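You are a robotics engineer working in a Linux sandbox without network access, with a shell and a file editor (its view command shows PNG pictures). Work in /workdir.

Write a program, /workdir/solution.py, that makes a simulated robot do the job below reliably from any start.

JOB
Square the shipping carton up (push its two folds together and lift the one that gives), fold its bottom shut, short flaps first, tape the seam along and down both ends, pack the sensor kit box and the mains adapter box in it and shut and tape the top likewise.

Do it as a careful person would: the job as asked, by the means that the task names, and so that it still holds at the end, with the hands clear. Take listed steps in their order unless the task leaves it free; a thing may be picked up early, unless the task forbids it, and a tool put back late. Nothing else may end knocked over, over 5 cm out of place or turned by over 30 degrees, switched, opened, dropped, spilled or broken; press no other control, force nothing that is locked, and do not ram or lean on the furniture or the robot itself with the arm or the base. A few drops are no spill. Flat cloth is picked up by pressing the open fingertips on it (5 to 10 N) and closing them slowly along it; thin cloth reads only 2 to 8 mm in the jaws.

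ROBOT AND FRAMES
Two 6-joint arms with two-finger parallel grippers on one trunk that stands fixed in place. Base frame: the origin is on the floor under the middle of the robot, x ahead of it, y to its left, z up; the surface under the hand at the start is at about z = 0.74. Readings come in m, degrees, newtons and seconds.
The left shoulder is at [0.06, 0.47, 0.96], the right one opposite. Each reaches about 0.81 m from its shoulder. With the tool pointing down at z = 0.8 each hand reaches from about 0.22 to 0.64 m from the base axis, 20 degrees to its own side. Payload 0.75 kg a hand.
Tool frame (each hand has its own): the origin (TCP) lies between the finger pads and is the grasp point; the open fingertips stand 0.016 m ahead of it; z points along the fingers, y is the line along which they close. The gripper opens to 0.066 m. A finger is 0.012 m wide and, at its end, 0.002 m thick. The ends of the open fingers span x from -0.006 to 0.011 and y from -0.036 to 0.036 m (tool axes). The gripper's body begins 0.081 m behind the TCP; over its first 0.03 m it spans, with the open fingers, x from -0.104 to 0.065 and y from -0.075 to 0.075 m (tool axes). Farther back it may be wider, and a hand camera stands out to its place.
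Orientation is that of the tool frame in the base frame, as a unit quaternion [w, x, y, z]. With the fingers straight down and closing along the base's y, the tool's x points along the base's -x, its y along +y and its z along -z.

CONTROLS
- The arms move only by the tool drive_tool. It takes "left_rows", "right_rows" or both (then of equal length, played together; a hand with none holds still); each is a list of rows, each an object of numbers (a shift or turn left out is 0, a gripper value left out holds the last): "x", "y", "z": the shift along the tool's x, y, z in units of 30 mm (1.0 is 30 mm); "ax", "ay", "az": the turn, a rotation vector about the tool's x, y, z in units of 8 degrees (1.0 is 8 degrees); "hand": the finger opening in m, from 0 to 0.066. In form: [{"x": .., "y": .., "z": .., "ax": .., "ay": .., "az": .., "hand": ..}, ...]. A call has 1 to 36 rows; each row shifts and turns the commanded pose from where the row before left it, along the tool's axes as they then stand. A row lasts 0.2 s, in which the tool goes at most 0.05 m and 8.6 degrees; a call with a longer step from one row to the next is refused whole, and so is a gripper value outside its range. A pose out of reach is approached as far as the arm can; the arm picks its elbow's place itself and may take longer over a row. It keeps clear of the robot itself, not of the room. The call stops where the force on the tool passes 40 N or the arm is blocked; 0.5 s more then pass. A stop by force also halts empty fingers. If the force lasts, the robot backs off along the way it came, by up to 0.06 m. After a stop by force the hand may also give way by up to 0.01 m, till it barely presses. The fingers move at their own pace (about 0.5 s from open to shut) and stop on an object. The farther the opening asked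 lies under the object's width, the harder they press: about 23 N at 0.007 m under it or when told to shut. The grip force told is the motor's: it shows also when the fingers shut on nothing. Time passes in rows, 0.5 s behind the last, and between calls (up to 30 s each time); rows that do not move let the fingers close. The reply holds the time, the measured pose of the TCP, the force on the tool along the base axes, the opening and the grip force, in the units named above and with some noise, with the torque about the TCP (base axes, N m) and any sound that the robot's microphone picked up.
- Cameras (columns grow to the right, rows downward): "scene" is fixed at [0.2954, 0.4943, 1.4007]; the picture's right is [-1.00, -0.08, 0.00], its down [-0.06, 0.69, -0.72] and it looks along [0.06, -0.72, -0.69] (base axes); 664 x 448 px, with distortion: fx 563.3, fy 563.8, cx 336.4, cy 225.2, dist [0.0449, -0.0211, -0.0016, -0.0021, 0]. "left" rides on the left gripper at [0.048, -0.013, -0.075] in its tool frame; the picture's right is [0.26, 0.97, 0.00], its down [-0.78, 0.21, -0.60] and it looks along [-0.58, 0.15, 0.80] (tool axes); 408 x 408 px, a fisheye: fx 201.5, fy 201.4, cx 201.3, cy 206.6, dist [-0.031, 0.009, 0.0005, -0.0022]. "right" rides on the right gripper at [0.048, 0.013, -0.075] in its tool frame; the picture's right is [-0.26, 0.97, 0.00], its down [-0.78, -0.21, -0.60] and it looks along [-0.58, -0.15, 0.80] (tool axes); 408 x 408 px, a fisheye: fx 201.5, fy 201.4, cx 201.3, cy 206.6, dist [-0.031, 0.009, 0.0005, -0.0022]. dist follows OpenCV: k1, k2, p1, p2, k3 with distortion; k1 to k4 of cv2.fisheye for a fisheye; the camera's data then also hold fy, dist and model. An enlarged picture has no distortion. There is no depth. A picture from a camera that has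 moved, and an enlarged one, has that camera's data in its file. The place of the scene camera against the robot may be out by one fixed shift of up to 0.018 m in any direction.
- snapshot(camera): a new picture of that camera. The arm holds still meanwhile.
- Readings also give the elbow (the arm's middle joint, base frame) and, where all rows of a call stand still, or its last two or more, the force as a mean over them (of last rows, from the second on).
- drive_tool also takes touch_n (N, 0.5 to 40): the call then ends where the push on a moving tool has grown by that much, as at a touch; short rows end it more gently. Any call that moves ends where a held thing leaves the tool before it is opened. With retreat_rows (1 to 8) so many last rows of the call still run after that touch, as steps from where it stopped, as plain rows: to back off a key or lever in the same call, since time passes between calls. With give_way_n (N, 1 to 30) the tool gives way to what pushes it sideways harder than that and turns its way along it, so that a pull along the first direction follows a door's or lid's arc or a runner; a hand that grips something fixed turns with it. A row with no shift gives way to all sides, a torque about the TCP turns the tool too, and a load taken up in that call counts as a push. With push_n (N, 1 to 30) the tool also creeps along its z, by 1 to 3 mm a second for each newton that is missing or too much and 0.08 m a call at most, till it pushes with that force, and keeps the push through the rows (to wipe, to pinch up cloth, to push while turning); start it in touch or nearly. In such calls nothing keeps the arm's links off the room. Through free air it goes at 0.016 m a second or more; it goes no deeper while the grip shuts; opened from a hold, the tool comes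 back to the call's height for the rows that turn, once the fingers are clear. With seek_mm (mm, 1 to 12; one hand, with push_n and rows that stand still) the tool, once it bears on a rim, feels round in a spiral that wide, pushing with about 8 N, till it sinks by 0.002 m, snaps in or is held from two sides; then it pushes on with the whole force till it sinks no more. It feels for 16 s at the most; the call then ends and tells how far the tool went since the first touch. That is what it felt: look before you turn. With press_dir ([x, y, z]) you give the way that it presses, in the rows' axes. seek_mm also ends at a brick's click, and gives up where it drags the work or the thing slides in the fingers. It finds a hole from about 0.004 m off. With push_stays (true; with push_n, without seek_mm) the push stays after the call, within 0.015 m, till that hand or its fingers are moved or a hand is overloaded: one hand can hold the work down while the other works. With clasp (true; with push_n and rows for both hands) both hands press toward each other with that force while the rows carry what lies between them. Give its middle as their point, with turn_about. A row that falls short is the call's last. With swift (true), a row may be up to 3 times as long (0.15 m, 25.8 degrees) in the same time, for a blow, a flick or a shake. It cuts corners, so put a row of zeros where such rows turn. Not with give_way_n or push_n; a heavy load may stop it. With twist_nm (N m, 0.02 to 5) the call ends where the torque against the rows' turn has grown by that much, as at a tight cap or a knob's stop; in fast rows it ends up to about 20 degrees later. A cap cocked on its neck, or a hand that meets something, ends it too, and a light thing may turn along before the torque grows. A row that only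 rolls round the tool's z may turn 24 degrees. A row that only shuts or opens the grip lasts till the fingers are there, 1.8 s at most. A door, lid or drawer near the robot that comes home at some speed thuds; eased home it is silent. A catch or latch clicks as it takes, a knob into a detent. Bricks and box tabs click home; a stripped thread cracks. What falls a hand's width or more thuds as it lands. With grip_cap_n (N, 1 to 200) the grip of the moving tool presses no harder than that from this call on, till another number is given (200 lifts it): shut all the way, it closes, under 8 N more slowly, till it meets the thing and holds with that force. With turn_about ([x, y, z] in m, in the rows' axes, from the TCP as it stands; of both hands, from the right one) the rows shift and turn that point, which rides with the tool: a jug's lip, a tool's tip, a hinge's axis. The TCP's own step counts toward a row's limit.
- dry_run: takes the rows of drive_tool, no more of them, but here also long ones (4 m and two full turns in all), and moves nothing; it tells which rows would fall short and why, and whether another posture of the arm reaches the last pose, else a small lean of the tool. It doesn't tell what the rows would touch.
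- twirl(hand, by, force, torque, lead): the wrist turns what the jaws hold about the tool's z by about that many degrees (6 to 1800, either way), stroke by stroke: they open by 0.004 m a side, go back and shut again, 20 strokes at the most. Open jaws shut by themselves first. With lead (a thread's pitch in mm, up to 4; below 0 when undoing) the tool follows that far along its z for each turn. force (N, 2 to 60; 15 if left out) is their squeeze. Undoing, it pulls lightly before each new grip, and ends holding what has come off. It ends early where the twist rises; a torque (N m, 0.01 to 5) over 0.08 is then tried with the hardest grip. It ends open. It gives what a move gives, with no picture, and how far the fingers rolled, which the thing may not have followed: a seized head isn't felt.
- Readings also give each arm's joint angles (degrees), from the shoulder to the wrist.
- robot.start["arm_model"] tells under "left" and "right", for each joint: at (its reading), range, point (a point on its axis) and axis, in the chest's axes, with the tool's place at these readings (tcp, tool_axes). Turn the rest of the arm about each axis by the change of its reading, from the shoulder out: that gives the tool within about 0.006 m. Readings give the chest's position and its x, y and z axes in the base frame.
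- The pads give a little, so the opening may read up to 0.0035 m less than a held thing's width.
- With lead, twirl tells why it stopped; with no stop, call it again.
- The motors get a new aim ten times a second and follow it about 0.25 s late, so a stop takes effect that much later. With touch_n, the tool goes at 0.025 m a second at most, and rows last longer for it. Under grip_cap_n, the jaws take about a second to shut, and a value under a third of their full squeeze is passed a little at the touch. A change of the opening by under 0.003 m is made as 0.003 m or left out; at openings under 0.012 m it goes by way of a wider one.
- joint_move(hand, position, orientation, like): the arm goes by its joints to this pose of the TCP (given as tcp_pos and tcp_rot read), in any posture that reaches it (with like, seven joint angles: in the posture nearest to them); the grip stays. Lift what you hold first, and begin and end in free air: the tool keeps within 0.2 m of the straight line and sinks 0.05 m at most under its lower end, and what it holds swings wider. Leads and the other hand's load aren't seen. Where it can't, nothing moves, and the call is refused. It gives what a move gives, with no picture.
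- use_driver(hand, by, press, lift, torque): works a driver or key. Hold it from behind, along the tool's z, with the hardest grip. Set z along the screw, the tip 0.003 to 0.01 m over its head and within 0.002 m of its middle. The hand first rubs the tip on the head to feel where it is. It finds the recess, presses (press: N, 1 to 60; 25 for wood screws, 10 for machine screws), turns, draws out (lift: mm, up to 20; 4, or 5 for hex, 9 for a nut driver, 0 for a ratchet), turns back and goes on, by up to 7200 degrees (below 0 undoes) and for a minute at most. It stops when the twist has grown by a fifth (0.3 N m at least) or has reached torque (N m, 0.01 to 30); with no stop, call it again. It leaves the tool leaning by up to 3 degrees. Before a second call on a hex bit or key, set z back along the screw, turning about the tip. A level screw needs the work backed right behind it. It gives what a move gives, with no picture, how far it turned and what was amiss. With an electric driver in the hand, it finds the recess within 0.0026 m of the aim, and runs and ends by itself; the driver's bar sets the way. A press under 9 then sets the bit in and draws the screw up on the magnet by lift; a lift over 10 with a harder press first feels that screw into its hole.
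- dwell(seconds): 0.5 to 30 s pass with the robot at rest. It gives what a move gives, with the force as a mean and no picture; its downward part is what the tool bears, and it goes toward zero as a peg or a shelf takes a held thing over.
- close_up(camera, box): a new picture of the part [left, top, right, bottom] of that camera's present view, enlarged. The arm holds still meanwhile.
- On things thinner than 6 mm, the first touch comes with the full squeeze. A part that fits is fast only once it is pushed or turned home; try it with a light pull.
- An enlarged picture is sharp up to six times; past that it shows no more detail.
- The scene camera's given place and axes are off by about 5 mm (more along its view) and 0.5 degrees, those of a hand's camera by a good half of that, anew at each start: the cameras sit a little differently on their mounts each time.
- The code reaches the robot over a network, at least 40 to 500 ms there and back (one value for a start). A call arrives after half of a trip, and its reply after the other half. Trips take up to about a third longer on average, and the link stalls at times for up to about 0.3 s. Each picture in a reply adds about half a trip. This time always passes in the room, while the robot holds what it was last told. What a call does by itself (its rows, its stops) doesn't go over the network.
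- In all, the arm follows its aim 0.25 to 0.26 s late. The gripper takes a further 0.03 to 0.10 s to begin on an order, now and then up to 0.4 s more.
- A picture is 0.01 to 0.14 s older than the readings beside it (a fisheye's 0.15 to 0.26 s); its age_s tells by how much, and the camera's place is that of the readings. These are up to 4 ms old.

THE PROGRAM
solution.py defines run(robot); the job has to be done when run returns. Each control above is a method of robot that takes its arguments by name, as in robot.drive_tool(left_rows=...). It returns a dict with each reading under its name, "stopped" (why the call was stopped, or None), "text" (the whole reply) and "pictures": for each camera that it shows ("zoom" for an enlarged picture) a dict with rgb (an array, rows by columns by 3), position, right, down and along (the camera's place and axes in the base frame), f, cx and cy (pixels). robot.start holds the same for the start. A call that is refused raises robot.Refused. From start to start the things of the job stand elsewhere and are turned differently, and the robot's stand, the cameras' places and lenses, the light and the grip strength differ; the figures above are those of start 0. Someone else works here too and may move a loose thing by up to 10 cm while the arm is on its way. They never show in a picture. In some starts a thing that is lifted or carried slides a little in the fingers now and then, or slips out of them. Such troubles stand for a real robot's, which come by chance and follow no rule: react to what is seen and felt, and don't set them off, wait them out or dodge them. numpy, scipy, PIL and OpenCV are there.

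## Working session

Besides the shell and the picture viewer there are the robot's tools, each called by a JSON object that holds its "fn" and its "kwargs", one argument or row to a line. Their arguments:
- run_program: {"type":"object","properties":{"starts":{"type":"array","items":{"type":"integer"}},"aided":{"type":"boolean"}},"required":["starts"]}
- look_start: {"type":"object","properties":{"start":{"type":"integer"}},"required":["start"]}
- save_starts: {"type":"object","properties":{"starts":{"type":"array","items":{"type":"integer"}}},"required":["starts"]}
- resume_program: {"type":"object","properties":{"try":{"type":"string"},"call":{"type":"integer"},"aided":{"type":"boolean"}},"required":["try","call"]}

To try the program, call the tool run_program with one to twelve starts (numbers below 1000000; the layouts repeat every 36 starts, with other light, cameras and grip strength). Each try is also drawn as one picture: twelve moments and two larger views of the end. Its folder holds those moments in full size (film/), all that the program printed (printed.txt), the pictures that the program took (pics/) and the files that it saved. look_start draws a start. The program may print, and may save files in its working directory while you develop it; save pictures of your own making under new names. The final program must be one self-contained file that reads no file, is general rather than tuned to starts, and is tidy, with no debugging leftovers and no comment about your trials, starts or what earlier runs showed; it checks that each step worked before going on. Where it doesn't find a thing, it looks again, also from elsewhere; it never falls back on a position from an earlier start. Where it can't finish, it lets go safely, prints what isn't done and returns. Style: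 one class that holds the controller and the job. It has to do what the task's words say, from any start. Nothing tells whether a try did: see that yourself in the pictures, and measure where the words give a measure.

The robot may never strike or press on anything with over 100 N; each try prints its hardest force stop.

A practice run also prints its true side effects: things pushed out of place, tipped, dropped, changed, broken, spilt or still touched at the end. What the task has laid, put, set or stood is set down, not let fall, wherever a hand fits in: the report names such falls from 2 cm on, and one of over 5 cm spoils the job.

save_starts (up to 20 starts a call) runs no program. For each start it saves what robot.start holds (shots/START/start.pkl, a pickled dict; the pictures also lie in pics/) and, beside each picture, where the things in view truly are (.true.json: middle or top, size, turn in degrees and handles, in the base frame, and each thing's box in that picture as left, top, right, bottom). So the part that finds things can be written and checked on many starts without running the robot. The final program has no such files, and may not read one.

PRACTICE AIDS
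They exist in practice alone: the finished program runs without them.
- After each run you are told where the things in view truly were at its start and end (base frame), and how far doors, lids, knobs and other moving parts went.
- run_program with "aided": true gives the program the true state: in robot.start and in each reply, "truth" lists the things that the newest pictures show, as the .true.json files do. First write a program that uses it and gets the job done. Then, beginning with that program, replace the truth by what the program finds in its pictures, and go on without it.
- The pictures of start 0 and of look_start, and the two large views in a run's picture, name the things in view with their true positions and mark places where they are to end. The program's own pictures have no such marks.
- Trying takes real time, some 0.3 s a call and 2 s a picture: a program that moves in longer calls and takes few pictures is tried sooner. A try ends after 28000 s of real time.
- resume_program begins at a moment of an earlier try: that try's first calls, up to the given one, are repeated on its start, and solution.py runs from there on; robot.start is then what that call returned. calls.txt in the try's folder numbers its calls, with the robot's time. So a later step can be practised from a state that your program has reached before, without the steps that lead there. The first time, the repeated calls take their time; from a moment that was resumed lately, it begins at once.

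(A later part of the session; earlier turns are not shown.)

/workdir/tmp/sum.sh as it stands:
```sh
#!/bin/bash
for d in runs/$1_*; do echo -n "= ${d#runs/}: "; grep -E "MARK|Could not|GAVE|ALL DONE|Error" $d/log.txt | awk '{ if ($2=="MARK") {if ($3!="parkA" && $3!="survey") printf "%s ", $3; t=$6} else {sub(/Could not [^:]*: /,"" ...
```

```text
truly, parts that move: shipping carton left bottom flap turns from 90 (shut) to 0 (open) degrees: 0 at the start, 0 to 172 on the way, 89.7 at the end; shipping carton front bottom flap turns from 90 (shut) to 0 (open) degrees: 0 at the start, -1.5 to 90.5 on the way, 90 at the end; shipping carton left wall turns from 90 (shut) to 0 (open) degrees: 2 at the start, 2 to 127.9 on the way, 87.5 at the end; shipping carton back bottom flap turns from 90 (shut) to 0 (open) degrees: 0 at the start, -1.5 to 90.5 on the way, 90 at the end; shipping carton back wall turns from 90 (shut) to 0 (open) degrees: 178 at the start, 52.1 to 178 on the way, 92.5 at the end; shipping carton left top flap turns from 90 (shut) to 0 (open) degrees: 0 at the start, 0 to 172 on the way, 104.6 at the end; shipping carton right bottom flap turns from 90 (shut) to 0 (open) degrees: -0 at the start, -0 to 172 on the way, 89.7 at the end; shipping carton front top flap turns from 90 (shut) to 0 (open) degrees: 0 at the start, -68.7 to 90.3 on the way, 90.2 at the end

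start 162: the program ran to its end; ended at 1210 s after 668 calls; force stops 0; side effects: none; picture: runs/124_start162/film.png
truly, at the start (base frame, m): shipping carton middle [0.376, -0.165, 0.742], turned -90.0 degrees; sensor kit box middle [0.591, -0.046, 0.76], turned 163.0 degrees; shipping carton inside top [0.331, -0.165, 0.818], turned -90.0 degrees; mains adapter box middle [0.478, 0.074, 0.76], turned 139.0 degrees; blue patch plug middle [0.422, 0.148, 0.746], turned -90.0 degrees; blue patch lead middle [0.313, 0.172, 0.743]; shipping carton left wall middle [0.376, -0.135, 0.748], turned to 2.0 degrees (shut 90.0, open 0.0); blue patch plug middle [0.422, 0.196, 0.746], turned -90.0 degrees; shipping carton left bottom flap middle [0.291, -0.135, 0.748], turned to 0.0 degrees (shut 90.0, open 0.0); shipping carton back wall middle [0.376, -0.315, 0.751], turned to 178.0 degrees (shut 90.0, open 0.0); shipping carton front bottom flap middle [0.287, -0.165, 0.742], turned to 0.0 degrees (shut 90.0, open 0.0); shipping carton back bottom flap middle [0.287, -0.315, 0.751], turned to 0.0 degrees (shut 90.0, open 0.0); shipping carton left top flap middle [0.46, -0.135, 0.748], turned to 0.0 degrees (shut 90.0, open 0.0); shipping carton front top flap middle [0.464, -0.165, 0.742], turned to 0.0 degrees (shut 90.0, open 0.0); shipping carton back top flap middle [0.464, -0.315, 0.751], turned to 0.0 degrees (shut 90.0, open 0.0); shipping carton right wall middle [0.376, -0.345, 0.744], turned to 2.0 degrees (shut 90.0, open 0.0)
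truly, at the end (base frame, m): shipping carton middle [0.452, -0.106, 0.792], turned -58.0 degrees; shipping carton left wall middle [0.332, -0.06, 0.792], turned to 87.5 degrees (shut 90.0, open 0.0); shipping carton right wall middle [0.446, -0.24, 0.792], turned to 87.5 degrees (shut 90.0, open 0.0); shipping carton left top flap middle [0.353, -0.09, 0.829], turned to 104.6 degrees (shut 90.0, open 0.0); shipping carton right top flap middle [0.424, -0.209, 0.839], turned to 89.9 degrees (shut 90.0, open 0.0); shipping carton front top flap middle [0.42, -0.127, 0.843], turned to 90.2 degrees (shut 90.0, open 0.0); shipping carton back top flap middle [0.358, -0.173, 0.843], turned to 89.9 degrees (shut 90.0, open 0.0); shipping carton back wall middle [0.325, -0.194, 0.792], turned to 92.5 degrees (shut 90.0, open 0.0); blue patch lead middle [0.313, 0.172, 0.743]; blue patch plug middle [0.422, 0.148, 0.746], turned -90.0 degrees; blue patch plug middle [0.422, 0.196, 0.746], turned -90.0 degrees; red tape gun middle [0.452, -0.555, 0.769], turned 7.0 degrees; carton leaflet middle [0.779, -0.24, 0.873], turned -90.0 degrees; black patch lead middle [0.313, 0.276, 0.743]; black patch plug middle [0.422, 0.252, 0.746], turned -90.0 degrees; black patch plug middle [0.422, 0.3, 0.746], turned -90.0 degrees
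truly, parts that move: shipping carton left wall turns from 90 (shut) to 0 (open) degrees: 2 at the start, 2 to 130.4 on the way, 87.5 at the end; shipping carton left bottom flap turns from 90 (shut) to 0 (open) degrees: 0 at the start, 0 to 172 on the way, 89.7 at the end; shipping carton back wall turns from 90 (shut) to 0 (open) degrees: 178 at the start, 49.6 to 178 on the way, 92.5 at the end; shipping carton front bottom flap turns from 90 (shut) to 0 (open) degrees: 0 at the start, -1.5 to 90.4 on the way, 90 at the end; shipping carton back bottom flap turns from 90 (shut) to 0 (open) degrees: 0 at the start, -1.5 to 90.4 on the way, 90 at the end; shipping carton left top flap turns from 90 (shut) to 0 (open) degrees: 0 at the start, 0 to 172 on the way, 104.6 at the end; shipping carton front top flap turns from 90 (shut) to 0 (open) degrees: 0 at the start, -67.6 to 90.3 on the way, 90.2 at the end; shipping carton back top flap turns from 90 (shut) to 0 (open) degrees: 0 at the start, -62 to 90.8 on the way, 89.9 at the end

start 166: the program ran to its end; ended at 1405 s after 677 calls; force stops 0; side effects: none; picture: runs/124_start166/film.png
truly, at the start (base frame, m): shipping carton middle [0.375, -0.065, 0.742], turned -90.0 degrees; sensor kit box middle [0.607, 0.089, 0.76], turned 70.0 degrees; shipping carton inside top [0.331, -0.065, 0.818], turned -90.0 degrees; mains adapter box middle [0.493, 0.121, 0.76], turned 139.0 degrees; blue patch plug middle [0.422, 0.248, 0.746], turned -90.0 degrees; blue patch lead middle [0.313, 0.272, 0.743]; blue patch plug middle [0.422, 0.296, 0.746], turned -90.0 degrees; black patch plug middle [0.422, 0.352, 0.746], turned -90.0 degrees; shipping carton back bottom flap middle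 [0.287, -0.215, 0.751], turned to 0.0 degrees (shut 90.0, open 0.0); shipping carton back wall middle [0.375, -0.215, 0.751], turned to 178.0 degrees (shut 90.0, open 0.0); black patch lead middle [0.313, 0.376, 0.743]; shipping carton front bottom flap middle [0.287, -0.065, 0.742], turned to 0.0 degrees (shut 90.0, open 0.0); shipping carton left bottom flap middle [0.291, -0.035, 0.748], turned to 0.0 degrees (shut 90.0, open 0.0); shipping carton right bottom flap middle [0.291, -0.245, 0.744], turned to -0.0 degrees (shut 90.0, open 0.0); black patch plug middle [0.422, 0.4, 0.746], turned -90.0 degrees; shipping carton left wall middle [0.375, -0.035, 0.748], turned to 2.0 degrees (shut 90.0, open 0.0)
truly, at the end (base frame, m): shipping carton middle [0.435, -0.117, 0.792], turned -60.0 degrees; shipping carton left wall middle [0.316, -0.066, 0.792], turned to 87.4 degrees (shut 90.0, open 0.0); shipping carton right wall middle [0.424, -0.251, 0.792], turned to 87.4 degrees (shut 90.0, open 0.0); shipping carton left top flap middle [0.336, -0.097, 0.83], turned to 104.1 degrees (shut 90.0, open 0.0); shipping carton right top flap middle [0.403, -0.218, 0.839], turned to 89.9 degrees (shut 90.0, open 0.0); shipping carton front top flap middle [0.402, -0.136, 0.843], turned to 90.2 degrees (shut 90.0, open 0.0); red tape gun middle [0.438, -0.456, 0.769], turned 9.0 degrees; shipping carton back top flap middle [0.338, -0.181, 0.843], turned to 89.8 degrees (shut 90.0, open 0.0); shipping carton back wall middle [0.305, -0.2, 0.792], turned to 92.6 degrees (shut 90.0, open 0.0); blue patch lead middle [0.313, 0.272, 0.743]; blue patch plug middle [0.422, 0.248, 0.746], turned -90.0 degrees; carton leaflet middle [0.779, -0.14, 0.873], turned -90.0 degrees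; blue patch plug middle [0.422, 0.296, 0.746], turned -90.0 degrees; black patch plug middle [0.422, 0.352, 0.746], turned -90.0 degrees; black patch lead middle [0.313, 0.376, 0.743]; fuse pack middle [0.269, -0.672, 0.757], turned 178.0 degrees
truly, parts that move: shipping carton back bottom flap turns from 90 (shut) to 0 (open) degrees: 0 at the start, -1.5 to 90.5 on the way, 90 at the end; shipping carton back wall turns from 90 (shut) to 0 (open) degrees: 178 at the start, 51.4 to 178 on the way, 92.6 at the end; shipping carton front bottom flap turns from 90 (shut) to 0 (open) degrees: 0 at the start, -1.5 to 90.5 on the way, 90 at the end; shipping carton left bottom flap turns from 90 (shut) to 0 (open) degrees: 0 at the start, 0 to 172 on the way, 90.2 at the end; shipping carton right bottom flap turns from 90 (shut) to 0 (open) degrees: -0 at the start, -0 to 172 on the way, 89.7 at the end; shipping carton left wall turns from 90 (shut) to 0 (open) degrees: 2 at the start, 2 to 128.6 on the way, 87.4 at the end; shipping carton right wall turns from 90 (shut) to 0 (open) degrees: 2 at the start, 2 to 128.6 on the way, 87.4 at the end; shipping carton back top flap turns from 90 (shut) to 0 (open) degrees: 0 at the start, -60.4 to 90.8 on the way, 89.8 at the end

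start 167: the program ran to its end; ended at 1266 s after 673 calls; force stops 0; side effects: none; picture: runs/124_start167/film.png
truly, at the start (base frame, m): shipping carton middle [0.294, -0.127, 0.742], turned -82.0 degrees; sensor kit box middle [0.356, 0.083, 0.76], turned -57.0 degrees; shipping carton inside top [0.25, -0.133, 0.818], turned -82.0 degrees; mains adapter box middle [0.5, 0.002, 0.76], turned 88.0 degrees; shipping carton back top flap middle [0.403, -0.263, 0.751], turned to 0.0 degrees (shut 90.0, open 0.0); red tape gun middle [0.453, -0.498, 0.769], turned 0.0 degrees; shipping carton back wall middle [0.315, -0.275, 0.751], turned to 178.0 degrees (shut 90.0, open 0.0); shipping carton front top flap middle [0.382, -0.114, 0.742], turned to 0.0 degrees (shut 90.0, open 0.0); shipping carton back bottom flap middle [0.227, -0.288, 0.751], turned to 0.0 degrees (shut 90.0, open 0.0); shipping carton left top flap middle [0.374, -0.085, 0.748], turned to 0.0 degrees (shut 90.0, open 0.0); carton leaflet middle [0.706, -0.103, 0.873], turned -90.0 degrees; blue patch plug middle [0.372, 0.198, 0.746], turned -90.0 degrees; blue patch lead middle [0.263, 0.222, 0.743]; shipping carton left wall middle [0.29, -0.097, 0.748], turned to 2.0 degrees (shut 90.0, open 0.0); blue patch plug middle [0.372, 0.246, 0.746], turned -90.0 degrees; shipping carton left bottom flap middle [0.206, -0.109, 0.748], turned to 0.0 degrees (shut 90.0, open 0.0)
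truly, at the end (base frame, m): shipping carton middle [0.407, -0.111, 0.792], turned -56.0 degrees; shipping carton left wall middle [0.285, -0.067, 0.792], turned to 87.5 degrees (shut 90.0, open 0.0); shipping carton right wall middle [0.404, -0.245, 0.792], turned to 87.5 degrees (shut 90.0, open 0.0); shipping carton left top flap middle [0.307, -0.097, 0.83], turned to 104.2 degrees (shut 90.0, open 0.0); shipping carton right top flap middle [0.381, -0.214, 0.839], turned to 89.9 degrees (shut 90.0, open 0.0); shipping carton front top flap middle [0.375, -0.132, 0.843], turned to 90.3 degrees (shut 90.0, open 0.0); shipping carton back top flap middle [0.314, -0.18, 0.843], turned to 89.9 degrees (shut 90.0, open 0.0); shipping carton back wall middle [0.282, -0.201, 0.792], turned to 92.5 degrees (shut 90.0, open 0.0); red tape gun middle [0.459, -0.499, 0.769], turned -1.0 degrees; blue patch lead middle [0.264, 0.221, 0.743]; blue patch plug middle [0.372, 0.198, 0.746], turned -89.0 degrees; blue patch plug middle [0.374, 0.244, 0.746], turned -90.0 degrees; carton leaflet middle [0.706, -0.103, 0.873], turned -90.0 degrees; black patch plug middle [0.372, 0.35, 0.746], turned -90.0 degrees
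truly, parts that move: shipping carton back top flap turns from 90 (shut) to 0 (open) degrees: 0 at the start, -68.5 to 90.8 on the way, 89.9 at the end; shipping carton back wall turns from 90 (shut) to 0 (open) degrees: 178 at the start, 49.3 to 178 on the way, 92.5 at the end; shipping carton front top flap turns from 90 (shut) to 0 (open) degrees: 0 at the start, -68.7 to 90.3 on the way, 90.3 at the end; shipping carton back bottom flap turns from 90 (shut) to 0 (open) degrees: 0 at the start, -1.5 to 90.4 on the way, 90 at the end; shipping carton left top flap turns from 90 (shut) to 0 (open) degrees: 0 at the start, 0 to 172 on the way, 104.2 at the end; shipping carton left wall turns from 90 (shut) to 0 (open) degrees: 2 at the start, 2 to 130.7 on the way, 87.5 at the end; shipping carton left bottom flap turns from 90 (shut) to 0 (open) degrees: 0 at the start, 0 to 172 on the way, 89.7 at the end; shipping carton front bottom flap turns from 90 (shut) to 0 (open) degrees: 0 at the start, -1.5 to 90.4 on the way, 90 at the end

start 168: the program ran to its end; ended at 1338 s after 666 calls; force stops 0; side effects: none; picture: runs/124_start168/film.png
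truly, at the start (base frame, m): shipping carton middle [0.386, -0.093, 0.742], turned 10.0 degrees; sensor kit box middle [0.558, 0.184, 0.76], turned -6.0 degrees; shipping carton inside top [0.393, -0.137, 0.818], turned 10.0 degrees; mains adapter box middle [0.344, 0.107, 0.76], turned -163.0 degrees; shipping carton left wall middle [0.356, -0.098, 0.748], turned to 2.0 degrees (shut 90.0, open 0.0); shipping carton left bottom flap middle [0.37, -0.181, 0.748], turned to 0.0 degrees (shut 90.0, open 0.0); shipping carton front bottom flap middle [0.401, -0.18, 0.742], turned to 0.0 degrees (shut 90.0, open 0.0); shipping carton left top flap middle [0.342, -0.014, 0.748], turned to 0.0 degrees (shut 90.0, open 0.0); shipping carton front top flap middle [0.371, -0.005, 0.742], turned to 0.0 degrees (shut 90.0, open 0.0); red tape gun middle [0.438, -0.33, 0.769], turned 15.0 degrees; shipping carton back wall middle [0.534, -0.068, 0.751], turned to 178.0 degrees (shut 90.0, open 0.0); shipping carton back bottom flap middle [0.548, -0.155, 0.751], turned to 0.0 degrees (shut 90.0, open 0.0); shipping carton back top flap middle [0.519, 0.02, 0.751], turned to 0.0 degrees (shut 90.0, open 0.0); burnt power module middle [0.341, 0.89, 0.749], turned -84.0 degrees; shipping carton right top flap middle [0.549, 0.021, 0.744], turned to -0.0 degrees (shut 90.0, open 0.0); green patch plug middle [0.422, 0.504, 0.746], turned -90.0 degrees
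truly, at the end (base frame, m): shipping carton middle [0.454, -0.08, 0.792], turned -56.0 degrees; shipping carton right wall middle [0.452, -0.215, 0.792], turned to 87.5 degrees (shut 90.0, open 0.0); shipping carton left wall middle [0.332, -0.038, 0.792], turned to 87.5 degrees (shut 90.0, open 0.0); shipping carton left top flap middle [0.354, -0.068, 0.829], turned to 104.6 degrees (shut 90.0, open 0.0); red tape gun middle [0.443, -0.329, 0.769], turned 11.0 degrees; shipping carton right top flap middle [0.43, -0.184, 0.839], turned to 90.0 degrees (shut 90.0, open 0.0); shipping carton front top flap middle [0.422, -0.102, 0.843], turned to 90.3 degrees (shut 90.0, open 0.0); shipping carton back top flap middle [0.362, -0.151, 0.843], turned to 90.0 degrees (shut 90.0, open 0.0); shipping carton back wall middle [0.331, -0.172, 0.792], turned to 92.5 degrees (shut 90.0, open 0.0); blue patch lead middle [0.313, 0.272, 0.743]; blue patch plug middle [0.422, 0.248, 0.746], turned -90.0 degrees; carton leaflet middle [0.767, -0.153, 0.873], turned -91.0 degrees; blue patch plug middle [0.422, 0.296, 0.746], turned -90.0 degrees; black patch plug middle [0.422, 0.352, 0.746], turned -90.0 degrees; black patch lead middle [0.313, 0.376, 0.743]; black patch plug middle [0.422, 0.4, 0.746], turned -90.0 degrees
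truly, parts that move: shipping carton left wall turns from 90 (shut) to 0 (open) degrees: 2 at the start, 2 to 130 on the way, 87.5 at the end; shipping carton left bottom flap turns from 90 (shut) to 0 (open) degrees: 0 at the start, 0 to 172 on the way, 89.7 at the end; shipping carton front bottom flap turns from 90 (shut) to 0 (open) degrees: 0 at the start, -1.5 to 90.4 on the way, 90 at the end; shipping carton left top flap turns from 90 (shut) to 0 (open) degrees: 0 at the start, 0 to 172 on the way, 104.6 at the end; shipping carton front top flap turns from 90 (shut) to 0 (open) degrees: 0 at the start, -64.9 to 90.4 on the way, 90.3 at the end; shipping carton back wall turns from 90 (shut) to 0 (open) degrees: 178 at the start, 50 to 178 on the way, 92.5 at the end; shipping carton back bottom flap turns from 90 (shut) to 0 (open) degrees: 0 at the start, -1.5 to 90.4 on the way, 90 at the end; shipping carton back top flap turns from 90 (shut) to 0 (open) degrees: 0 at the start, -65.8 to 90.8 on the way, 90 at the end

start 169: the program ran to its end; ended at 1275 s after 734 calls; force stops 0; side effects: none; picture: runs/124_start169/film.png
truly, at the start (base frame, m): sensor kit box middle [0.575, 0.0, 0.76], turned 139.0 degrees; shipping carton inside top [0.331, -0.065, 0.818], turned -90.0 degrees; mains adapter box middle [0.343, 0.174, 0.76], turned -34.0 degrees; shipping carton back wall middle [0.375, -0.215, 0.751], turned to 178.0 degrees (shut 90.0, open 0.0); shipping carton right wall middle [0.375, -0.245, 0.744], turned to 2.0 degrees (shut 90.0, open 0.0); shipping carton back bottom flap middle [0.287, -0.215, 0.751], turned to 0.0 degrees (shut 90.0, open 0.0); shipping carton back top flap middle [0.464, -0.215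, 0.751], turned to 0.0 degrees (shut 90.0, open 0.0); shipping carton right bottom flap middle [0.291, -0.245, 0.744], turned to -0.0 degrees (shut 90.0, open 0.0); shipping carton right top flap middle [0.46, -0.245, 0.744], turned to -0.0 degrees (shut 90.0, open 0.0); shipping carton left wall middle [0.375, -0.035, 0.748], turned to 2.0 degrees (shut 90.0, open 0.0); shipping carton left bottom flap middle [0.291, -0.035, 0.748], turned to 0.0 degrees (shut 90.0, open 0.0); blue patch plug middle [0.422, 0.248, 0.746], turned -90.0 degrees; shipping carton front bottom flap middle [0.287, -0.065, 0.742], turned to 0.0 degrees (shut 90.0, open 0.0); blue patch lead middle [0.313, 0.272, 0.743]; shipping carton front top flap middle [0.464, -0.065, 0.742], turned to 0.0 degrees (shut 90.0, open 0.0); shipping carton left top flap middle [0.46, -0.035, 0.748], turned to 0.0 degrees (shut 90.0, open 0.0)
truly, at the end (base frame, m): shipping carton middle [0.45, -0.11, 0.792], turned -57.0 degrees; shipping carton left wall middle [0.329, -0.065, 0.792], turned to 87.5 degrees (shut 90.0, open 0.0); shipping carton right wall middle [0.446, -0.244, 0.792], turned to 87.5 degrees (shut 90.0, open 0.0); shipping carton left top flap middle [0.35, -0.095, 0.83], turned to 104.6 degrees (shut 90.0, open 0.0); shipping carton right top flap middle [0.424, -0.213, 0.839], turned to 89.9 degrees (shut 90.0, open 0.0); shipping carton front top flap middle [0.418, -0.131, 0.843], turned to 90.3 degrees (shut 90.0, open 0.0); shipping carton back top flap middle [0.357, -0.178, 0.843], turned to 90.0 degrees (shut 90.0, open 0.0); red tape gun middle [0.451, -0.457, 0.769], turned 8.0 degrees; shipping carton back wall middle [0.325, -0.199, 0.792], turned to 92.5 degrees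 (shut 90.0, open 0.0); blue patch lead middle [0.313, 0.272, 0.743]; blue patch plug middle [0.422, 0.248, 0.746], turned -90.0 degrees; carton leaflet middle [0.779, -0.14, 0.873], turned -90.0 degrees; blue patch plug middle [0.422, 0.296, 0.746], turned -90.0 degrees; black patch plug middle [0.422, 0.352, 0.746], turned -90.0 degrees; black patch lead middle [0.313, 0.376, 0.743]; reject bin middle [0.775, -0.62, 0.79], turned -93.0 degrees
truly, parts that move: shipping carton back wall turns from 90 (shut) to 0 (open) degrees: 178 at the start, 53.1 to 178 on the way, 92.5 at the end; shipping carton right wall turns from 90 (shut) to 0 (open) degrees: 2 at the start, 2 to 126.9 on the way, 87.5 at the end; shipping carton back bottom flap turns from 90 (shut) to 0 (open) degrees: 0 at the start, -1.5 to 90.5 on the way, 90 at the end; shipping carton back top flap turns from 90 (shut) to 0 (open) degrees: 0 at the start, -64.5 to 90.8 on the way, 90 at the end; shipping carton right bottom flap turns from 90 (shut) to 0 (open) degrees: -0 at the start, -0 to 172 on the way, 89.7 at the end; shipping carton right top flap turns from 90 (shut) to 0 (open) degrees: -0 at the start, -0 to 108.8 on the way, 89.9 at the end; shipping carton left wall turns from 90 (shut) to 0 (open) degrees: 2 at the start, 2 to 126.9 on the way, 87.5 at the end; shipping carton left bottom flap turns from 90 (shut) to 0 (open) degrees: 0 at the start, 0 to 172 on the way, 91.5 at the end

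start 170: the program ran to its end; ended at 1265 s after 620 calls; force stops 0; side effects: none; picture: runs/124_start170/film.png
truly, at the start (base frame, m): shipping carton middle [0.279, -0.125, 0.742], turned -62.0 degrees; sensor kit box middle [0.454, 0.072, 0.76], turned -55.0 degrees; shipping carton inside top [0.24, -0.146, 0.818], turned -62.0 degrees; mains adapter box middle [0.316, 0.069, 0.76], turned 156.0 degrees; shipping carton back wall middle [0.349, -0.257, 0.751], turned to 178.0 degrees (shut 90.0, open 0.0); shipping carton back top flap middle [0.428, -0.216, 0.751], turned to 0.0 degrees (shut 90.0, open 0.0); shipping carton right wall middle [0.364, -0.284, 0.744], turned to 2.0 degrees (shut 90.0, open 0.0); shipping carton right top flap middle [0.439, -0.244, 0.744], turned to -0.0 degrees (shut 90.0, open 0.0); shipping carton back bottom flap middle [0.271, -0.299, 0.751], turned to 0.0 degrees (shut 90.0, open 0.0); shipping carton right bottom flap middle [0.288, -0.324, 0.744], turned to -0.0 degrees (shut 90.0, open 0.0); red tape gun middle [0.417, -0.443, 0.769], turned 19.0 degrees; shipping carton front top flap middle [0.358, -0.083, 0.742], turned to 0.0 degrees (shut 90.0, open 0.0); shipping carton left wall middle [0.265, -0.098, 0.748], turned to 2.0 degrees (shut 90.0, open 0.0); shipping carton left top flap middle [0.34, -0.058, 0.748], turned to 0.0 degrees (shut 90.0, open 0.0); shipping carton front bottom flap middle [0.201, -0.166, 0.742], turned to 0.0 degrees (shut 90.0, open 0.0); shipping carton left bottom flap middle [0.19, -0.138, 0.748], turned to 0.0 degrees (shut 90.0, open 0.0)
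truly, at the end (base frame, m): shipping carton left wall middle [0.329, -0.075, 0.792], turned to 87.4 degrees (shut 90.0, open 0.0); shipping carton right wall middle [0.43, -0.264, 0.792], turned to 87.4 degrees (shut 90.0, open 0.0); shipping carton left top flap middle [0.348, -0.107, 0.829], turned to 104.7 degrees (shut 90.0, open 0.0); shipping carton right top flap middle [0.411, -0.231, 0.839], turned to 89.9 degrees (shut 90.0, open 0.0); red tape gun middle [0.422, -0.448, 0.769], turned 17.0 degrees; shipping carton front top flap middle [0.412, -0.148, 0.843], turned to 90.2 degrees (shut 90.0, open 0.0); shipping carton back top flap middle [0.347, -0.191, 0.843], turned to 89.9 degrees (shut 90.0, open 0.0); shipping carton back wall middle [0.313, -0.209, 0.792], turned to 92.6 degrees (shut 90.0, open 0.0); blue patch plug middle [0.372, 0.198, 0.746], turned -90.0 degrees; blue patch lead middle [0.263, 0.222, 0.743]; carton leaflet middle [0.705, -0.145, 0.873], turned -91.0 degrees; black patch lead middle [0.263, 0.325, 0.743]; black patch plug middle [0.372, 0.35, 0.746], turned -90.0 degrees; green patch plug middle [0.372, 0.406, 0.746], turned -90.0 degrees; reject bin middle [0.725, -0.67, 0.79], turned -93.0 degrees
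truly, parts that move: shipping carton back wall turns from 90 (shut) to 0 (open) degrees: 178 at the start, 50.2 to 178 on the way, 92.6 at the end; shipping carton back top flap turns from 90 (shut) to 0 (open) degrees: 0 at the start, -68.3 to 90.8 on the way, 89.9 at the end; shipping carton right wall turns from 90 (shut) to 0 (open) degrees: 2 at the start, 2 to 129.8 on the way, 87.4 at the end; shipping carton right top flap turns from 90 (shut) to 0 (open) degrees: -0 at the start, -0 to 108.8 on the way, 89.9 at the end; shipping carton back bottom flap turns from 90 (shut) to 0 (open) degrees: 0 at the start, -1.5 to 90.4 on the way, 90 at the end; shipping carton right bottom flap turns from 90 (shut) to 0 (open) degrees: -0 at the start, -0 to 172 on the way, 89.7 at the end; shipping carton front top flap turns from 90 (shut) to 0 (open) degrees: 0 at the start, -70.7 to 90.3 on the way, 90.2 at the end; shipping carton left wall turns from 90 (shut) to 0 (open) degrees: 2 at the start, 2 to 129.8 on the way, 87.4 at the end

start 172: the program ran to its end; ended at 1136 s after 612 calls; force stops 0; side effects: none; picture: runs/124_start172/film.png
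truly, at the start (base frame, m): shipping carton middle [0.425, 0.035, 0.742], turned -90.0 degrees; sensor kit box middle [0.585, 0.25, 0.76], turned 30.0 degrees; shipping carton inside top [0.381, 0.035, 0.818], turned -90.0 degrees; mains adapter box middle [0.407, 0.242, 0.76], turned -161.0 degrees; blue patch lead middle [0.363, 0.372, 0.743]; blue patch plug middle [0.472, 0.348, 0.746], turned -90.0 degrees; blue patch plug middle [0.472, 0.396, 0.746], turned -90.0 degrees; shipping carton back bottom flap middle [0.337, -0.115, 0.751], turned to 0.0 degrees (shut 90.0, open 0.0); shipping carton front bottom flap middle [0.337, 0.035, 0.742], turned to 0.0 degrees (shut 90.0, open 0.0); shipping carton left bottom flap middle [0.341, 0.065, 0.748], turned to 0.0 degrees (shut 90.0, open 0.0); black patch lead middle [0.363, 0.476, 0.743]; shipping carton right bottom flap middle [0.341, -0.145, 0.744], turned to -0.0 degrees (shut 90.0, open 0.0); black patch plug middle [0.472, 0.452, 0.746], turned -90.0 degrees; shipping carton back wall middle [0.426, -0.115, 0.751], turned to 178.0 degrees (shut 90.0, open 0.0); shipping carton left wall middle [0.425, 0.065, 0.748], turned to 2.0 degrees (shut 90.0, open 0.0); shipping carton right wall middle [0.426, -0.145, 0.744], turned to 2.0 degrees (shut 90.0, open 0.0)
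truly, at the end (base frame, m): shipping carton middle [0.44, -0.085, 0.792], turned -56.0 degrees; shipping carton left wall middle [0.318, -0.043, 0.792], turned to 87.5 degrees (shut 90.0, open 0.0); shipping carton right wall middle [0.439, -0.22, 0.792], turned to 87.5 degrees (shut 90.0, open 0.0); shipping carton left top flap middle [0.34, -0.073, 0.83], turned to 104.0 degrees (shut 90.0, open 0.0); shipping carton right top flap middle [0.416, -0.189, 0.839], turned to 89.9 degrees (shut 90.0, open 0.0); red tape gun middle [0.49, -0.353, 0.769], turned 7.0 degrees; shipping carton front top flap middle [0.409, -0.107, 0.843], turned to 90.2 degrees (shut 90.0, open 0.0); shipping carton back top flap middle [0.348, -0.156, 0.843], turned to 89.9 degrees (shut 90.0, open 0.0); shipping carton back wall middle [0.317, -0.177, 0.792], turned to 92.5 degrees (shut 90.0, open 0.0); fuse pack middle [0.319, -0.572, 0.757], turned 178.0 degrees; blue patch lead middle [0.363, 0.372, 0.743]; blue patch plug middle [0.472, 0.348, 0.746], turned -90.0 degrees; carton leaflet middle [0.829, -0.04, 0.873], turned -90.0 degrees; earthing block middle [0.317, -0.635, 0.759], turned -94.0 degrees; kit case middle [0.529, -0.678, 0.753], turned -180.0 degrees; reject bin middle [0.825, -0.52, 0.79], turned -93.0 degrees
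truly, parts that move: shipping carton back bottom flap turns from 90 (shut) to 0 (open) degrees: 0 at the start, -1.5 to 90.4 on the way, 90 at the end; shipping carton front bottom flap turns from 90 (shut) to 0 (open) degrees: 0 at the start, -1.5 to 90.4 on the way, 90 at the end; shipping carton left bottom flap turns from 90 (shut) to 0 (open) degrees: 0 at the start, 0 to 172 on the way, 89.7 at the end; shipping carton right bottom flap turns from 90 (shut) to 0 (open) degrees: -0 at the start, -0 to 172 on the way, 89.7 at the end; shipping carton back wall turns from 90 (shut) to 0 (open) degrees: 178 at the start, 52.8 to 178 on the way, 92.5 at the end; shipping carton left wall turns from 90 (shut) to 0 (open) degrees: 2 at the start, 2 to 127.2 on the way, 87.5 at the end; shipping carton right wall turns from 90 (shut) to 0 (open) degrees: 2 at the start, 2 to 127.2 on the way, 87.5 at the end; shipping carton left top flap turns from 90 (shut) to 0 (open) degrees: 0 at the start, 0 to 172 on the way, 104 at the end

start 174: the program ran to its end; ended at 1048 s after 553 calls; force stops 0; side effects: pk node is still touched; pk adapter is still touched; picture: runs/124_start174/film.png
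truly, at the start (base frame, m): sensor kit box middle [0.49, 0.166, 0.76], turned -52.0 degrees; shipping carton inside top [0.447, -0.065, 0.818], turned -114.0 degrees; mains adapter box middle [0.309, 0.117, 0.76], turned 68.0 degrees; shipping carton back bottom flap middle [0.346, -0.184, 0.751], turned to 0.0 degrees (shut 90.0, open 0.0); shipping carton front bottom flap middle [0.407, -0.047, 0.742], turned to 0.0 degrees (shut 90.0, open 0.0); shipping carton left bottom flap middle [0.423, -0.021, 0.748], turned to 0.0 degrees (shut 90.0, open 0.0); shipping carton right bottom flap middle [0.337, -0.213, 0.744], turned to -0.0 degrees (shut 90.0, open 0.0); shipping carton back wall middle [0.427, -0.22, 0.751], turned to 178.0 degrees (shut 90.0, open 0.0); shipping carton left wall middle [0.5, -0.056, 0.748], turned to 2.0 degrees (shut 90.0, open 0.0); shipping carton right wall middle [0.415, -0.248, 0.744], turned to 2.0 degrees (shut 90.0, open 0.0); blue patch plug middle [0.422, 0.248, 0.746], turned -90.0 degrees; blue patch lead middle [0.313, 0.272, 0.743]; blue patch plug middle [0.422, 0.296, 0.746], turned -90.0 degrees; shipping carton back top flap middle [0.508, -0.256, 0.751], turned to 0.0 degrees (shut 90.0, open 0.0); shipping carton front top flap middle [0.569, -0.119, 0.742], turned to 0.0 degrees (shut 90.0, open 0.0); shipping carton left top flap middle [0.578, -0.09, 0.748], turned to 0.0 degrees (shut 90.0, open 0.0)
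truly, at the end (base frame, m): shipping carton middle [0.324, -0.186, 0.866], turned -49.0 degrees; sensor kit box middle [0.102, -0.047, 0.853], turned -150.0 degrees; shipping carton inside top [0.382, -0.136, 0.911], turned -49.0 degrees; mains adapter box middle [0.101, 0.082, 0.853], turned 60.0 degrees; shipping carton front bottom flap middle [0.345, -0.168, 0.943], turned to 47.7 degrees (shut 90.0, open 0.0); shipping carton right bottom flap middle [0.43, -0.19, 0.911], turned to 93.9 degrees (shut 90.0, open 0.0); shipping carton right wall middle [0.454, -0.22, 0.866], turned to 87.4 degrees (shut 90.0, open 0.0); shipping carton back bottom flap middle [0.423, -0.109, 0.943], turned to 47.9 degrees (shut 90.0, open 0.0); shipping carton left bottom flap middle [0.338, -0.087, 0.911], turned to 92.9 degrees (shut 90.0, open 0.0); shipping carton left wall middle [0.315, -0.057, 0.866], turned to 87.4 degrees (shut 90.0, open 0.0); shipping carton back wall middle [0.445, -0.091, 0.866], turned to 92.6 degrees (shut 90.0, open 0.0); shipping carton right top flap middle [0.454, -0.219, 0.782], turned to 0.6 degrees (shut 90.0, open 0.0); shipping carton front top flap middle [0.323, -0.187, 0.778], turned to -1.2 degrees (shut 90.0, open 0.0); blue patch plug middle [0.422, 0.248, 0.746], turned -90.0 degrees; shipping carton left top flap middle [0.315, -0.057, 0.782], turned to 0.0 degrees (shut 90.0, open 0.0); shipping carton back top flap middle [0.444, -0.092, 0.778], turned to 1.3 degrees (shut 90.0, open 0.0)
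truly, parts that move: shipping carton back bottom flap turns from 90 (shut) to 0 (open) degrees: 0 at the start, -1.5 to 90.4 on the way, 47.9 at the end; shipping carton front bottom flap turns from 90 (shut) to 0 (open) degrees: 0 at the start, -1.5 to 90.4 on the way, 47.7 at the end; shipping carton left bottom flap turns from 90 (shut) to 0 (open) degrees: 0 at the start, 0 to 172 on the way, 92.9 at the end; shipping carton right bottom flap turns from 90 (shut) to 0 (open) degrees: -0 at the start, -0 to 172 on the way, 93.9 at the end; shipping carton back wall turns from 90 (shut) to 0 (open) degrees: 178 at the start, 53 to 178 on the way, 92.6 at the end; shipping carton left wall turns from 90 (shut) to 0 (open) degrees: 2 at the start, 2 to 127 on the way, 87.4 at the end; shipping carton right wall turns from 90 (shut) to 0 (open) degrees: 2 at the start, 2 to 127 on the way, 87.4 at the end; shipping carton back top flap turns from 90 (shut) to 0 (open) degrees: 0 at the start, -0.8 to 4.5 on the way, 1.3 at the end

start 175: the program ran to its end; ended at 1201 s after 637 calls; force stops 0; side effects: none; picture: runs/124_start175/film.png
truly, at the start (base frame, m): shipping carton middle [0.401, -0.093, 0.742], turned -93.0 degrees; sensor kit box middle [0.5, 0.14, 0.76], turned -59.0 degrees; shipping carton inside top [0.357, -0.091, 0.818], turned -93.0 degrees; mains adapter box middle [0.255, 0.102, 0.76], turned -3.0 degrees; shipping carton back wall middle [0.394, -0.243, 0.751], turned to 178.0 degrees (shut 90.0, open 0.0); shipping carton back bottom flap middle [0.305, -0.238, 0.751], turned to 0.0 degrees (shut 90.0, open 0.0); shipping carton right wall middle [0.392, -0.273, 0.744], turned to 2.0 degrees (shut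 90.0, open 0.0); shipping carton left wall middle [0.403, -0.063, 0.748], turned to 2.0 degrees (shut 90.0, open 0.0); shipping carton back top flap middle [0.482, -0.248, 0.751], turned to 0.0 degrees (shut 90.0, open 0.0); shipping carton front bottom flap middle [0.313, -0.089, 0.742], turned to 0.0 degrees (shut 90.0, open 0.0); shipping carton right bottom flap middle [0.307, -0.269, 0.744], turned to -0.0 degrees (shut 90.0, open 0.0); shipping carton left bottom flap middle [0.318, -0.059, 0.748], turned to 0.0 degrees (shut 90.0, open 0.0); blue patch plug middle [0.372, 0.248, 0.746], turned -90.0 degrees; shipping carton front top flap middle [0.49, -0.098, 0.742], turned to 0.0 degrees (shut 90.0, open 0.0); shipping carton left top flap middle [0.488, -0.068, 0.748], turned to 0.0 degrees (shut 90.0, open 0.0); blue patch plug middle [0.372, 0.296, 0.746], turned -90.0 degrees
truly, at the end (base frame, m): shipping carton middle [0.436, -0.101, 0.792], turned -57.0 degrees; shipping carton right wall middle [0.432, -0.235, 0.792], turned to 87.5 degrees (shut 90.0, open 0.0); shipping carton left wall middle [0.315, -0.056, 0.792], turned to 87.5 degrees (shut 90.0, open 0.0); shipping carton left top flap middle [0.337, -0.086, 0.829], turned to 104.7 degrees (shut 90.0, open 0.0); shipping carton right top flap middle [0.41, -0.204, 0.839], turned to 89.9 degrees (shut 90.0, open 0.0); red tape gun middle [0.423, -0.412, 0.769], turned -2.0 degrees; shipping carton front top flap middle [0.404, -0.122, 0.843], turned to 90.2 degrees (shut 90.0, open 0.0); shipping carton back top flap middle [0.343, -0.169, 0.843], turned to 90.0 degrees (shut 90.0, open 0.0); shipping carton back wall middle [0.311, -0.19, 0.792], turned to 92.5 degrees (shut 90.0, open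 0.0); carton leaflet middle [0.714, -0.183, 0.873], turned -88.0 degrees; blue patch plug middle [0.372, 0.248, 0.746], turned -90.0 degrees; blue patch lead middle [0.263, 0.272, 0.743]; black patch plug middle [0.372, 0.352, 0.746], turned -90.0 degrees; black patch lead middle [0.263, 0.376, 0.743]; black patch plug middle [0.372, 0.4, 0.746], turned -90.0 degrees; reject bin middle [0.725, -0.62, 0.79], turned -93.0 degrees
truly, parts that move: shipping carton back wall turns from 90 (shut) to 0 (open) degrees: 178 at the start, 51.8 to 178 on the way, 92.5 at the end; shipping carton back bottom flap turns from 90 (shut) to 0 (open) degrees: 0 at the start, -1.5 to 90.4 on the way, 90 at the end; shipping carton right wall turns from 90 (shut) to 0 (open) degrees: 2 at the start, 2 to 128.2 on the way, 87.5 at the end; shipping carton left wall turns from 90 (shut) to 0 (open) degrees: 2 at the start, 2 to 128.2 on the way, 87.5 at the end; shipping carton back top flap turns from 90 (shut) to 0 (open) degrees: 0 at the start, -67.1 to 90.8 on the way, 90 at the end; shipping carton front bottom flap turns from 90 (shut) to 0 (open) degrees: 0 at the start, -1.5 to 90.4 on the way, 90 at the end; shipping carton right bottom flap turns from 90 (shut) to 0 (open) degrees: -0 at the start, -0 to 172 on the way, 89.7 at the end; shipping carton left bottom flap turns from 90 (shut) to 0 (open) degrees: 0 at the start, 0 to 172 on the way, 89.7 at the end
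```

```bash
cd /workdir; tmp/sum.sh 124 | sed 's/parkK lined popped stood short shut1 carried mid laid taped1 flipped A K near shut2/.../'; sed -n '/MARK shut2/,$p' runs/124_start44/log.txt | grep -v steer | cut -c1-230; echo; sed -n '/MARK shut1/,$p' runs/124_start174/log.txt | cut -c1-200 | head -70
```

```text
= 124_start124: ... carried mid laid taped2 [ALL DONE] t=1103.8
= 124_start161: ... carried mid laid taped2 [ALL DONE] t=1052.1
= 124_start162: ... carried mid laid taped2 [ALL DONE] t=1119.5
= 124_start166: [a move lies out of reach.] ... carried mid laid taped2 [ALL DONE] t=1313.8
= 124_start167: ... carried mid laid taped2 [ALL DONE] t=1174.7
= 124_start168: parkK [the arm can't follow its way.] lined popped stood short shut1 carried mid laid taped1 flipped A K near shut2 carried mid laid taped2 [ALL DONE] t=1282.3
= 124_start169: [stopped in row 5 (left hand): the held thing left the tool; the comman] ... carried mid laid [the tape broke on the way.] carried mid laid taped2 [ALL DONE] t=1193.9
= 124_start170: ... carried mid laid taped2 [ALL DONE] t=1176.2
= 124_start172: ... carried mid laid taped2 [ALL DONE] t=1055.5
= 124_start174: parkK lined popped stood short shut1 carried [stopped in row 11 (right hand): the held thing left the tool; the comm] [can't find the tape gun.] [can't find the tape gun.] [the tape gun isn't back in its place.] [can't find the tape gun.] [GAVE UP taped1] t=366.2
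= 124_start175: ... carried mid laid taped2 [ALL DONE] t=1107.2
= 124_start44: ... carried mid laid taped2 [ALL DONE] t=1073.5
== MARK shut2 call 497 t=892.5 real=1807
   station [  0.39   -0.155 127.   ] 6
   clasp[507] upr q [-96 -15  28] +1+1+0 -2-1-0 | +2+2+2 -6+1-3 | +2+2+2 -5+0-3 | +5-2-2 -5-0-4 | +5-2-3 -5-0-4 | +1+1-2 -2+3-7
[511] upr [ 0.391 -0.153] [125  -3 102  95  56  45] [0.65]
== MARK carried call 511 t=923.5 real=1860
   recheck tape gun [ 0.3599 -0.4757  9.395 ] 0.84
   tape gun ?
   handle [-1. -1. -4.] 0.85
   confirm [6. 2. 0.] 0.73
  !![543] heard: rip, snap, rip
  !![545] heard: snap, rip
== MARK mid call 563 t=1001.9 real=2045
== MARK laid call 579 t=1020.1 real=2098
  !![581] heard: snap, rip
  !![582] heard: snap
   recheck tape gun [ 0.3654 -0.4769  9.0149] 0.85
[600] upr [ 0.394 -0.151] [125   0 102  95  90  90] [0.57 0.47]
   tape [1 1 1 1 1 1 1 1 1 1] [1 1 1 1]
== MARK taped2 call 600 t=1073.5 real=2195
ALL DONE
trial 0.015 25 90
   clasp[613] upr q [-103  -18   32] -0-1+2 -0-0+2 | +4-0+1 -4+1-2 | +3-0+1 -4+2-2 | +3-0+1 -4+2-2 | +2-2+1 -4+2-3 | +0-3-1 +3+1-3
trial 0.0 38 90
   clasp[625] upr q [-85 -30  19] -2+0+4 -0-1+5 | +2-2+3 -5-1+1 | +1-2+3 -6-1+1 | +1-2+3 -6-1+1 | +0+1+3 -6+0+1 | -2-2-1 +2-0+1
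trial 0.015 -25 -90
   clasp[637] upr q [-66  36 153] +1+5+2 -1-1+2 | +4+5+1 -8+0-0 | +3+5+1 -8+0-0 | +3+5+1 -9+0-0 | +2+6+0 -10+1-1 | +2-1-5 +2+0-0
trial 0.0 25 90
  !![644] stopped in row 2 (left hand): the force on the tool passed its limit at 44 N (the readings are from after the stop); the commanded pose is now the measured one
^^^^^^^^^^^^^^^^^^^^^^^^^^^^^^^^^^
  File "/workdir/src/c_arm.py", line 336, in settle
    self.play({h: [self.target[h]] * 2 for h in off})
    ~~~~~~~~~^^^^^^^^^^^^^^^^^^^^^^^^^^^^^^^^^^^^^^^^
  File "/workdir/src/c_arm.py", line 256, in play
    raise Trouble(reply["stopped"].partition(" (the")[0])
<run_path>.Trouble: stopped in row 2 (left hand): the force on the tool passed its limit at 44 N


== MARK shut1 call 177 t=339.5 real=686
   station [  0.39   -0.155 127.   ] 6
   clasp[188] inv q [-22  26 123] +2+1+0 -1-2+1 | +1+3-0 -2-1+1 | +2+4-6 -1+0-3 | +3+4-6 +1+1-2 | +1+3-1 +1-2+1 | +3-0-6 +0+1-6
[192] inv [ 0.388 -0.147] [129   2 112  92  46  46] [0.63]
== MARK carried call 192 t=366.2 real=746
   recheck tape gun [ 0.3884 -0.5514 31.5987] 0.77
   tape gun ?
   handle [1. 0. 0.] 0.79
  !![205] heard: thud / stopped in row 11 (right hand): the held thing left the tool; the commanded pose is now the measured one
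Could not tape its bottom: stopped in row 11 (right hand): the held thing left the tool; the commanded pose is now the measured one.
   at call 205 398.4 ['tape', 'lay_strip', 'approach', 'swing', 'play']
Could not tape its bottom: can't find the tape gun.
   at call 328 629.1 ['recover', 'put_gun_back', 'find']
Could not tape its bottom: can't find the tape gun.
   at call 364 687.9 ['recover', 'put_gun_back', 'find']
Could not tape its bottom: the tape gun isn't back in its place.
   at call 477 920.5 ['recover', 'put_gun_back', 'require']
Could not tape its bottom: can't find the tape gun.
   at call 508 966.1 ['recover', 'put_gun_back', 'find']
GAVE UP taped1
```

```bash
cd /workdir && tail -9 runs/124_start44/calls.txt; sed -n '/MARK carried/,$p' runs/124_start174/log.txt | grep -c . ; sed -n '200,212p;320,330p' runs/124_start174/calls.txt; ls runs/124_start174/film runs/124_start174/pics | tr '\n' ' ' | cut -c1-2500; grep -h "clasp.*upr" runs/124_start*/log.txt | awk '{print}' | cut -c1-170 | sort -k4 | head -0; for s in 124 161 162 166 167 168 169 170 172 175; do sed -n '/MARK shut2/,/MARK carried/p' runs/124_start$s/log.txt | grep -A1 clasp | cut -c1-150 | tr '\n' ' '; echo; done
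```

```text
636 1134.1 s drive_tool
637 1136.0 s drive_tool
638 1144.4 s drive_tool
639 1148.9 s drive_tool
640 1149.7 s joint_move
641 1150.7 s drive_tool
642 1151.6 s drive_tool
643 1152.6 s drive_tool
644 1153.7 s drive_tool
16
200 382.3 s drive_tool
201 383.5 s drive_tool
202 384.9 s drive_tool
203 386.3 s drive_tool
204 395.1 s drive_tool
205 398.4 s drive_tool
206 399.6 s drive_tool
207 402.4 s drive_tool
208 403.2 s joint_move
209 403.3 s snapshot
210 404.7 s drive_tool
211 404.8 s snapshot
212 410.8 s drive_tool
320 616.7 s snapshot
321 624.7 s drive_tool
322 624.8 s snapshot
323 626.2 s drive_tool
324 626.3 s snapshot
325 627.4 s drive_tool
326 627.5 s snapshot
327 629.1 s drive_tool
328 629.1 s snapshot
329 636.8 s drive_tool
330 636.9 s snapshot
runs/124_start174/film: 00_0s.png 01_48s.png 02_74s.png 03_115s.png 04_165s.png 05_243s.png 06_303s.png 07_426s.png 08_612s.png 09_800s.png 10_895s.png 11_1048s.png  runs/124_start174/pics: 000_left.json 000_left.png 000_right.json 000_right.png 000_scene.json 000_scene.png 003_right.json 003_right.png 005_right.json 005_right.png 009_left.json 009_left.png 011_left.json 011_left.png 014_right.json 014_right.png 016_right.json 016_right.png 020_left.json 020_left.png 022_left.json 022_left.png 026_left.json 026_left.png 035_left.json 035_left.png 057_left.json 057_left.png 079_right.json 079_right.png 094_right.json 094_right.png 131_left.json 131_left.png 133_right.json 133_right.png 147_left.json 147_left.png 150_right.json 150_right.png 167_left.json 167_left.png 170_right.json 170_right.png 188_left.json 188_left.png 190_right.json 190_right.png 208_left.json 208_left.png 211_right.json 211_right.png 225_left.json 225_left.png 227_right.json 227_right.png 233_right.json 233_right.png 234_right.json 234_right.png 246_right.json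 246_right.png 248_right.json 248_right.png 251_left.json 251_left.png 253_left.json 253_left.png 255_right.json 255_right.png 257_right.json 257_right.png 264_right.json 264_right.png 266_right.json 266_right.png 273_right.json 273_right.png 275_right.json 275_right.png 281_right.json 281_right.png 283_right.json 283_right.png 292_right.json 292_right.png 294_right.json 294_right.png 296_left.json 296_left.png 298_left.json 298_left.png 300_right.json 300_right.png 302_right.json 302_right.png 309_right.json 309_right.png 311_right.json 311_right.png 313_left.json 313_left.png 315_left.json 315_left.png 317_right.json 317_right.png 319_right.json 319_right.png 328_right.json 328_right.png 330_right.json 330_right.png 332_left.json 332_left.png 334_left.json 334_left.png 336_right.json 336_right.png 338_right.json 338_right.png 345_right.json 345_right.png 347_right.json 347_right.png 353_right.json 353_right.png 355_right.json 355_right.png 358_left.json 358_left.png 360_left.json 360_left.png 362_right.json 362_right.png 364_right.json 364_right.png 366_left.json 366_left.png 368_left.json 368_left.png 370_right.json 370_right.png 372_right.json 372_right.png 374_right.json 374_right.png 376_right.json 376_right.png 378_left.json 378_left.png 381_left.json 381_left.png 383_right.json 383_right.png 385_right.json 385_right.png 391_right.json 391_right.png 393_right.json 393_right.png 395_left.json 395_left.png 397_left.json 397_l
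   clasp[510] upr q [-88 -13  21] +1-0-3 -1+2-1 | +1+4-2 -4+4-5 | +1+4-2 -4+4-5 | +5-0-1 +1+5-4 | +3+1-1 -0+4-4 | +2-1-1 +2+5-6 [514] upr [ 0.371 -0.147] [126   0  98  82  57  47] [0.58] 
   clasp[478] upr q [-82 -27  18] -0-1+0 -1-0-2 | +1+2+0 -2+2-4 | +1+2+0 -2+2-4 | +4-3-2 +0+2-3 | +4-3-3 -0+3-4 | +3-1-4 +0+2-7 [483] upr [ 0.393 -0.15 ] [126  -2 103  83  53  46] [0.68] 
   clasp[520] upr q [-97 -15  29] -1+1+2 -1+1-1 | -2+5+1 -1+6-2 | -2+5+1 -1+6-2 | +3-2-0 +2+4-3 | +3-2-1 +1+5-4 | -1+0-1 +2+5-9 [525] upr [ 0.395 -0.145] [125  -3 105  90  54  44] [0.7] 
   clasp[539] upr q [-81 -28  17] -0+1+3 -2-0+1 | -2+5+3 -2+4-0 | -2+5+3 -2+3-1 | +5+3+0 +2+5-1 | +4+3-1 +1+4-1 | +3+1+1 +1+2-5 [543] upr [ 0.389 -0.148] [125  -2 103  90  53  47] [0.72] 
   clasp[515] upr q [-85 -12  19] -1-1-0 -0+0+0 | -1+3-1 -2+3-2 | -1+3-1 -1+3-2 | -0-2-0 +1+3-1 | -1-2-1 +0+3-1 | -1+3-2 -3+1-5 [519] upr [ 0.333 -0.119] [122  -2  92  85  53  46] [4.   0.61]    clasp[529] upr q [-74 -26  12] -1+0+3 -0+1+0 | +2+0+2 +4+3+0 | +2+0+2 +4+3+0 | +3-0+2 +6+2+1 | +2-1+1 +5+2+2 | +1+0+0 -1+3-2 [533] upr [ 0.358 -0.146] [127  -2  90  79  52  46] [0.63 0.47] 
   clasp[549] upr q [-91 -16  21] +0-0+1 +1-2+1 | +0+3+3 +1+2+0 | +0+3+3 +1+2+0 | +6-1-1 +5+3+1 | +5-1-2 +4+4+0 | +2-0-2 +0+1-4 [553] upr [ 0.391 -0.126] [125  -2 104  88  52  48] [0.66] 
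   clasp[508] upr q [-81 -28  17] +2-1-1 -1-3+1 | -0+4+0 +1+3-0 | -0+4+0 +1+3-0 | +3-3-3 +2+1+1 | +2-3-4 +2+1-0 | -2-2-2 -0+2-4 [512] upr [ 0.394 -0.148] [126  -2 104  85  53  46] [0.68] 
   clasp[478] upr q [106 -44 -27] +1-1+1 -3-1+1 | -0+2+3 -1+4+1 | -0+2+3 -0+4+1 | +5-8+2 -1+2+1 | +3-5+1 -2+2+1 | +1-3-3 -5+0-3 [482] upr [ 0.384 -0.171] [120  -3 104  82  53  46] [0.72] 
   clasp[473] upr q [100  29  14] -0+1+1 -0+0+1 | +1+5+1 -1+4-1 | +1+5+1 -1+4-1 | +5+3-2 +3+4-2 | +4+3-2 +2+4-2 | +1+3-2 +1+1-3 [477] upr [ 0.39  -0.129] [126  -2 103  89  53  46] [0.74] 
   clasp[494] upr q [115 -39 -23] +2-0+0 -2-2-2 | -0+1+1 -2+2-1 | -1+1+1 -2+2-2 | +4-4-1 -1+1-1 | +3-3-2 -1+1-2 | -1-1-4 -1+2-7 [498] upr [ 0.378 -0.15 ] [125  -3 103  90  53  46] [0.72] 
```

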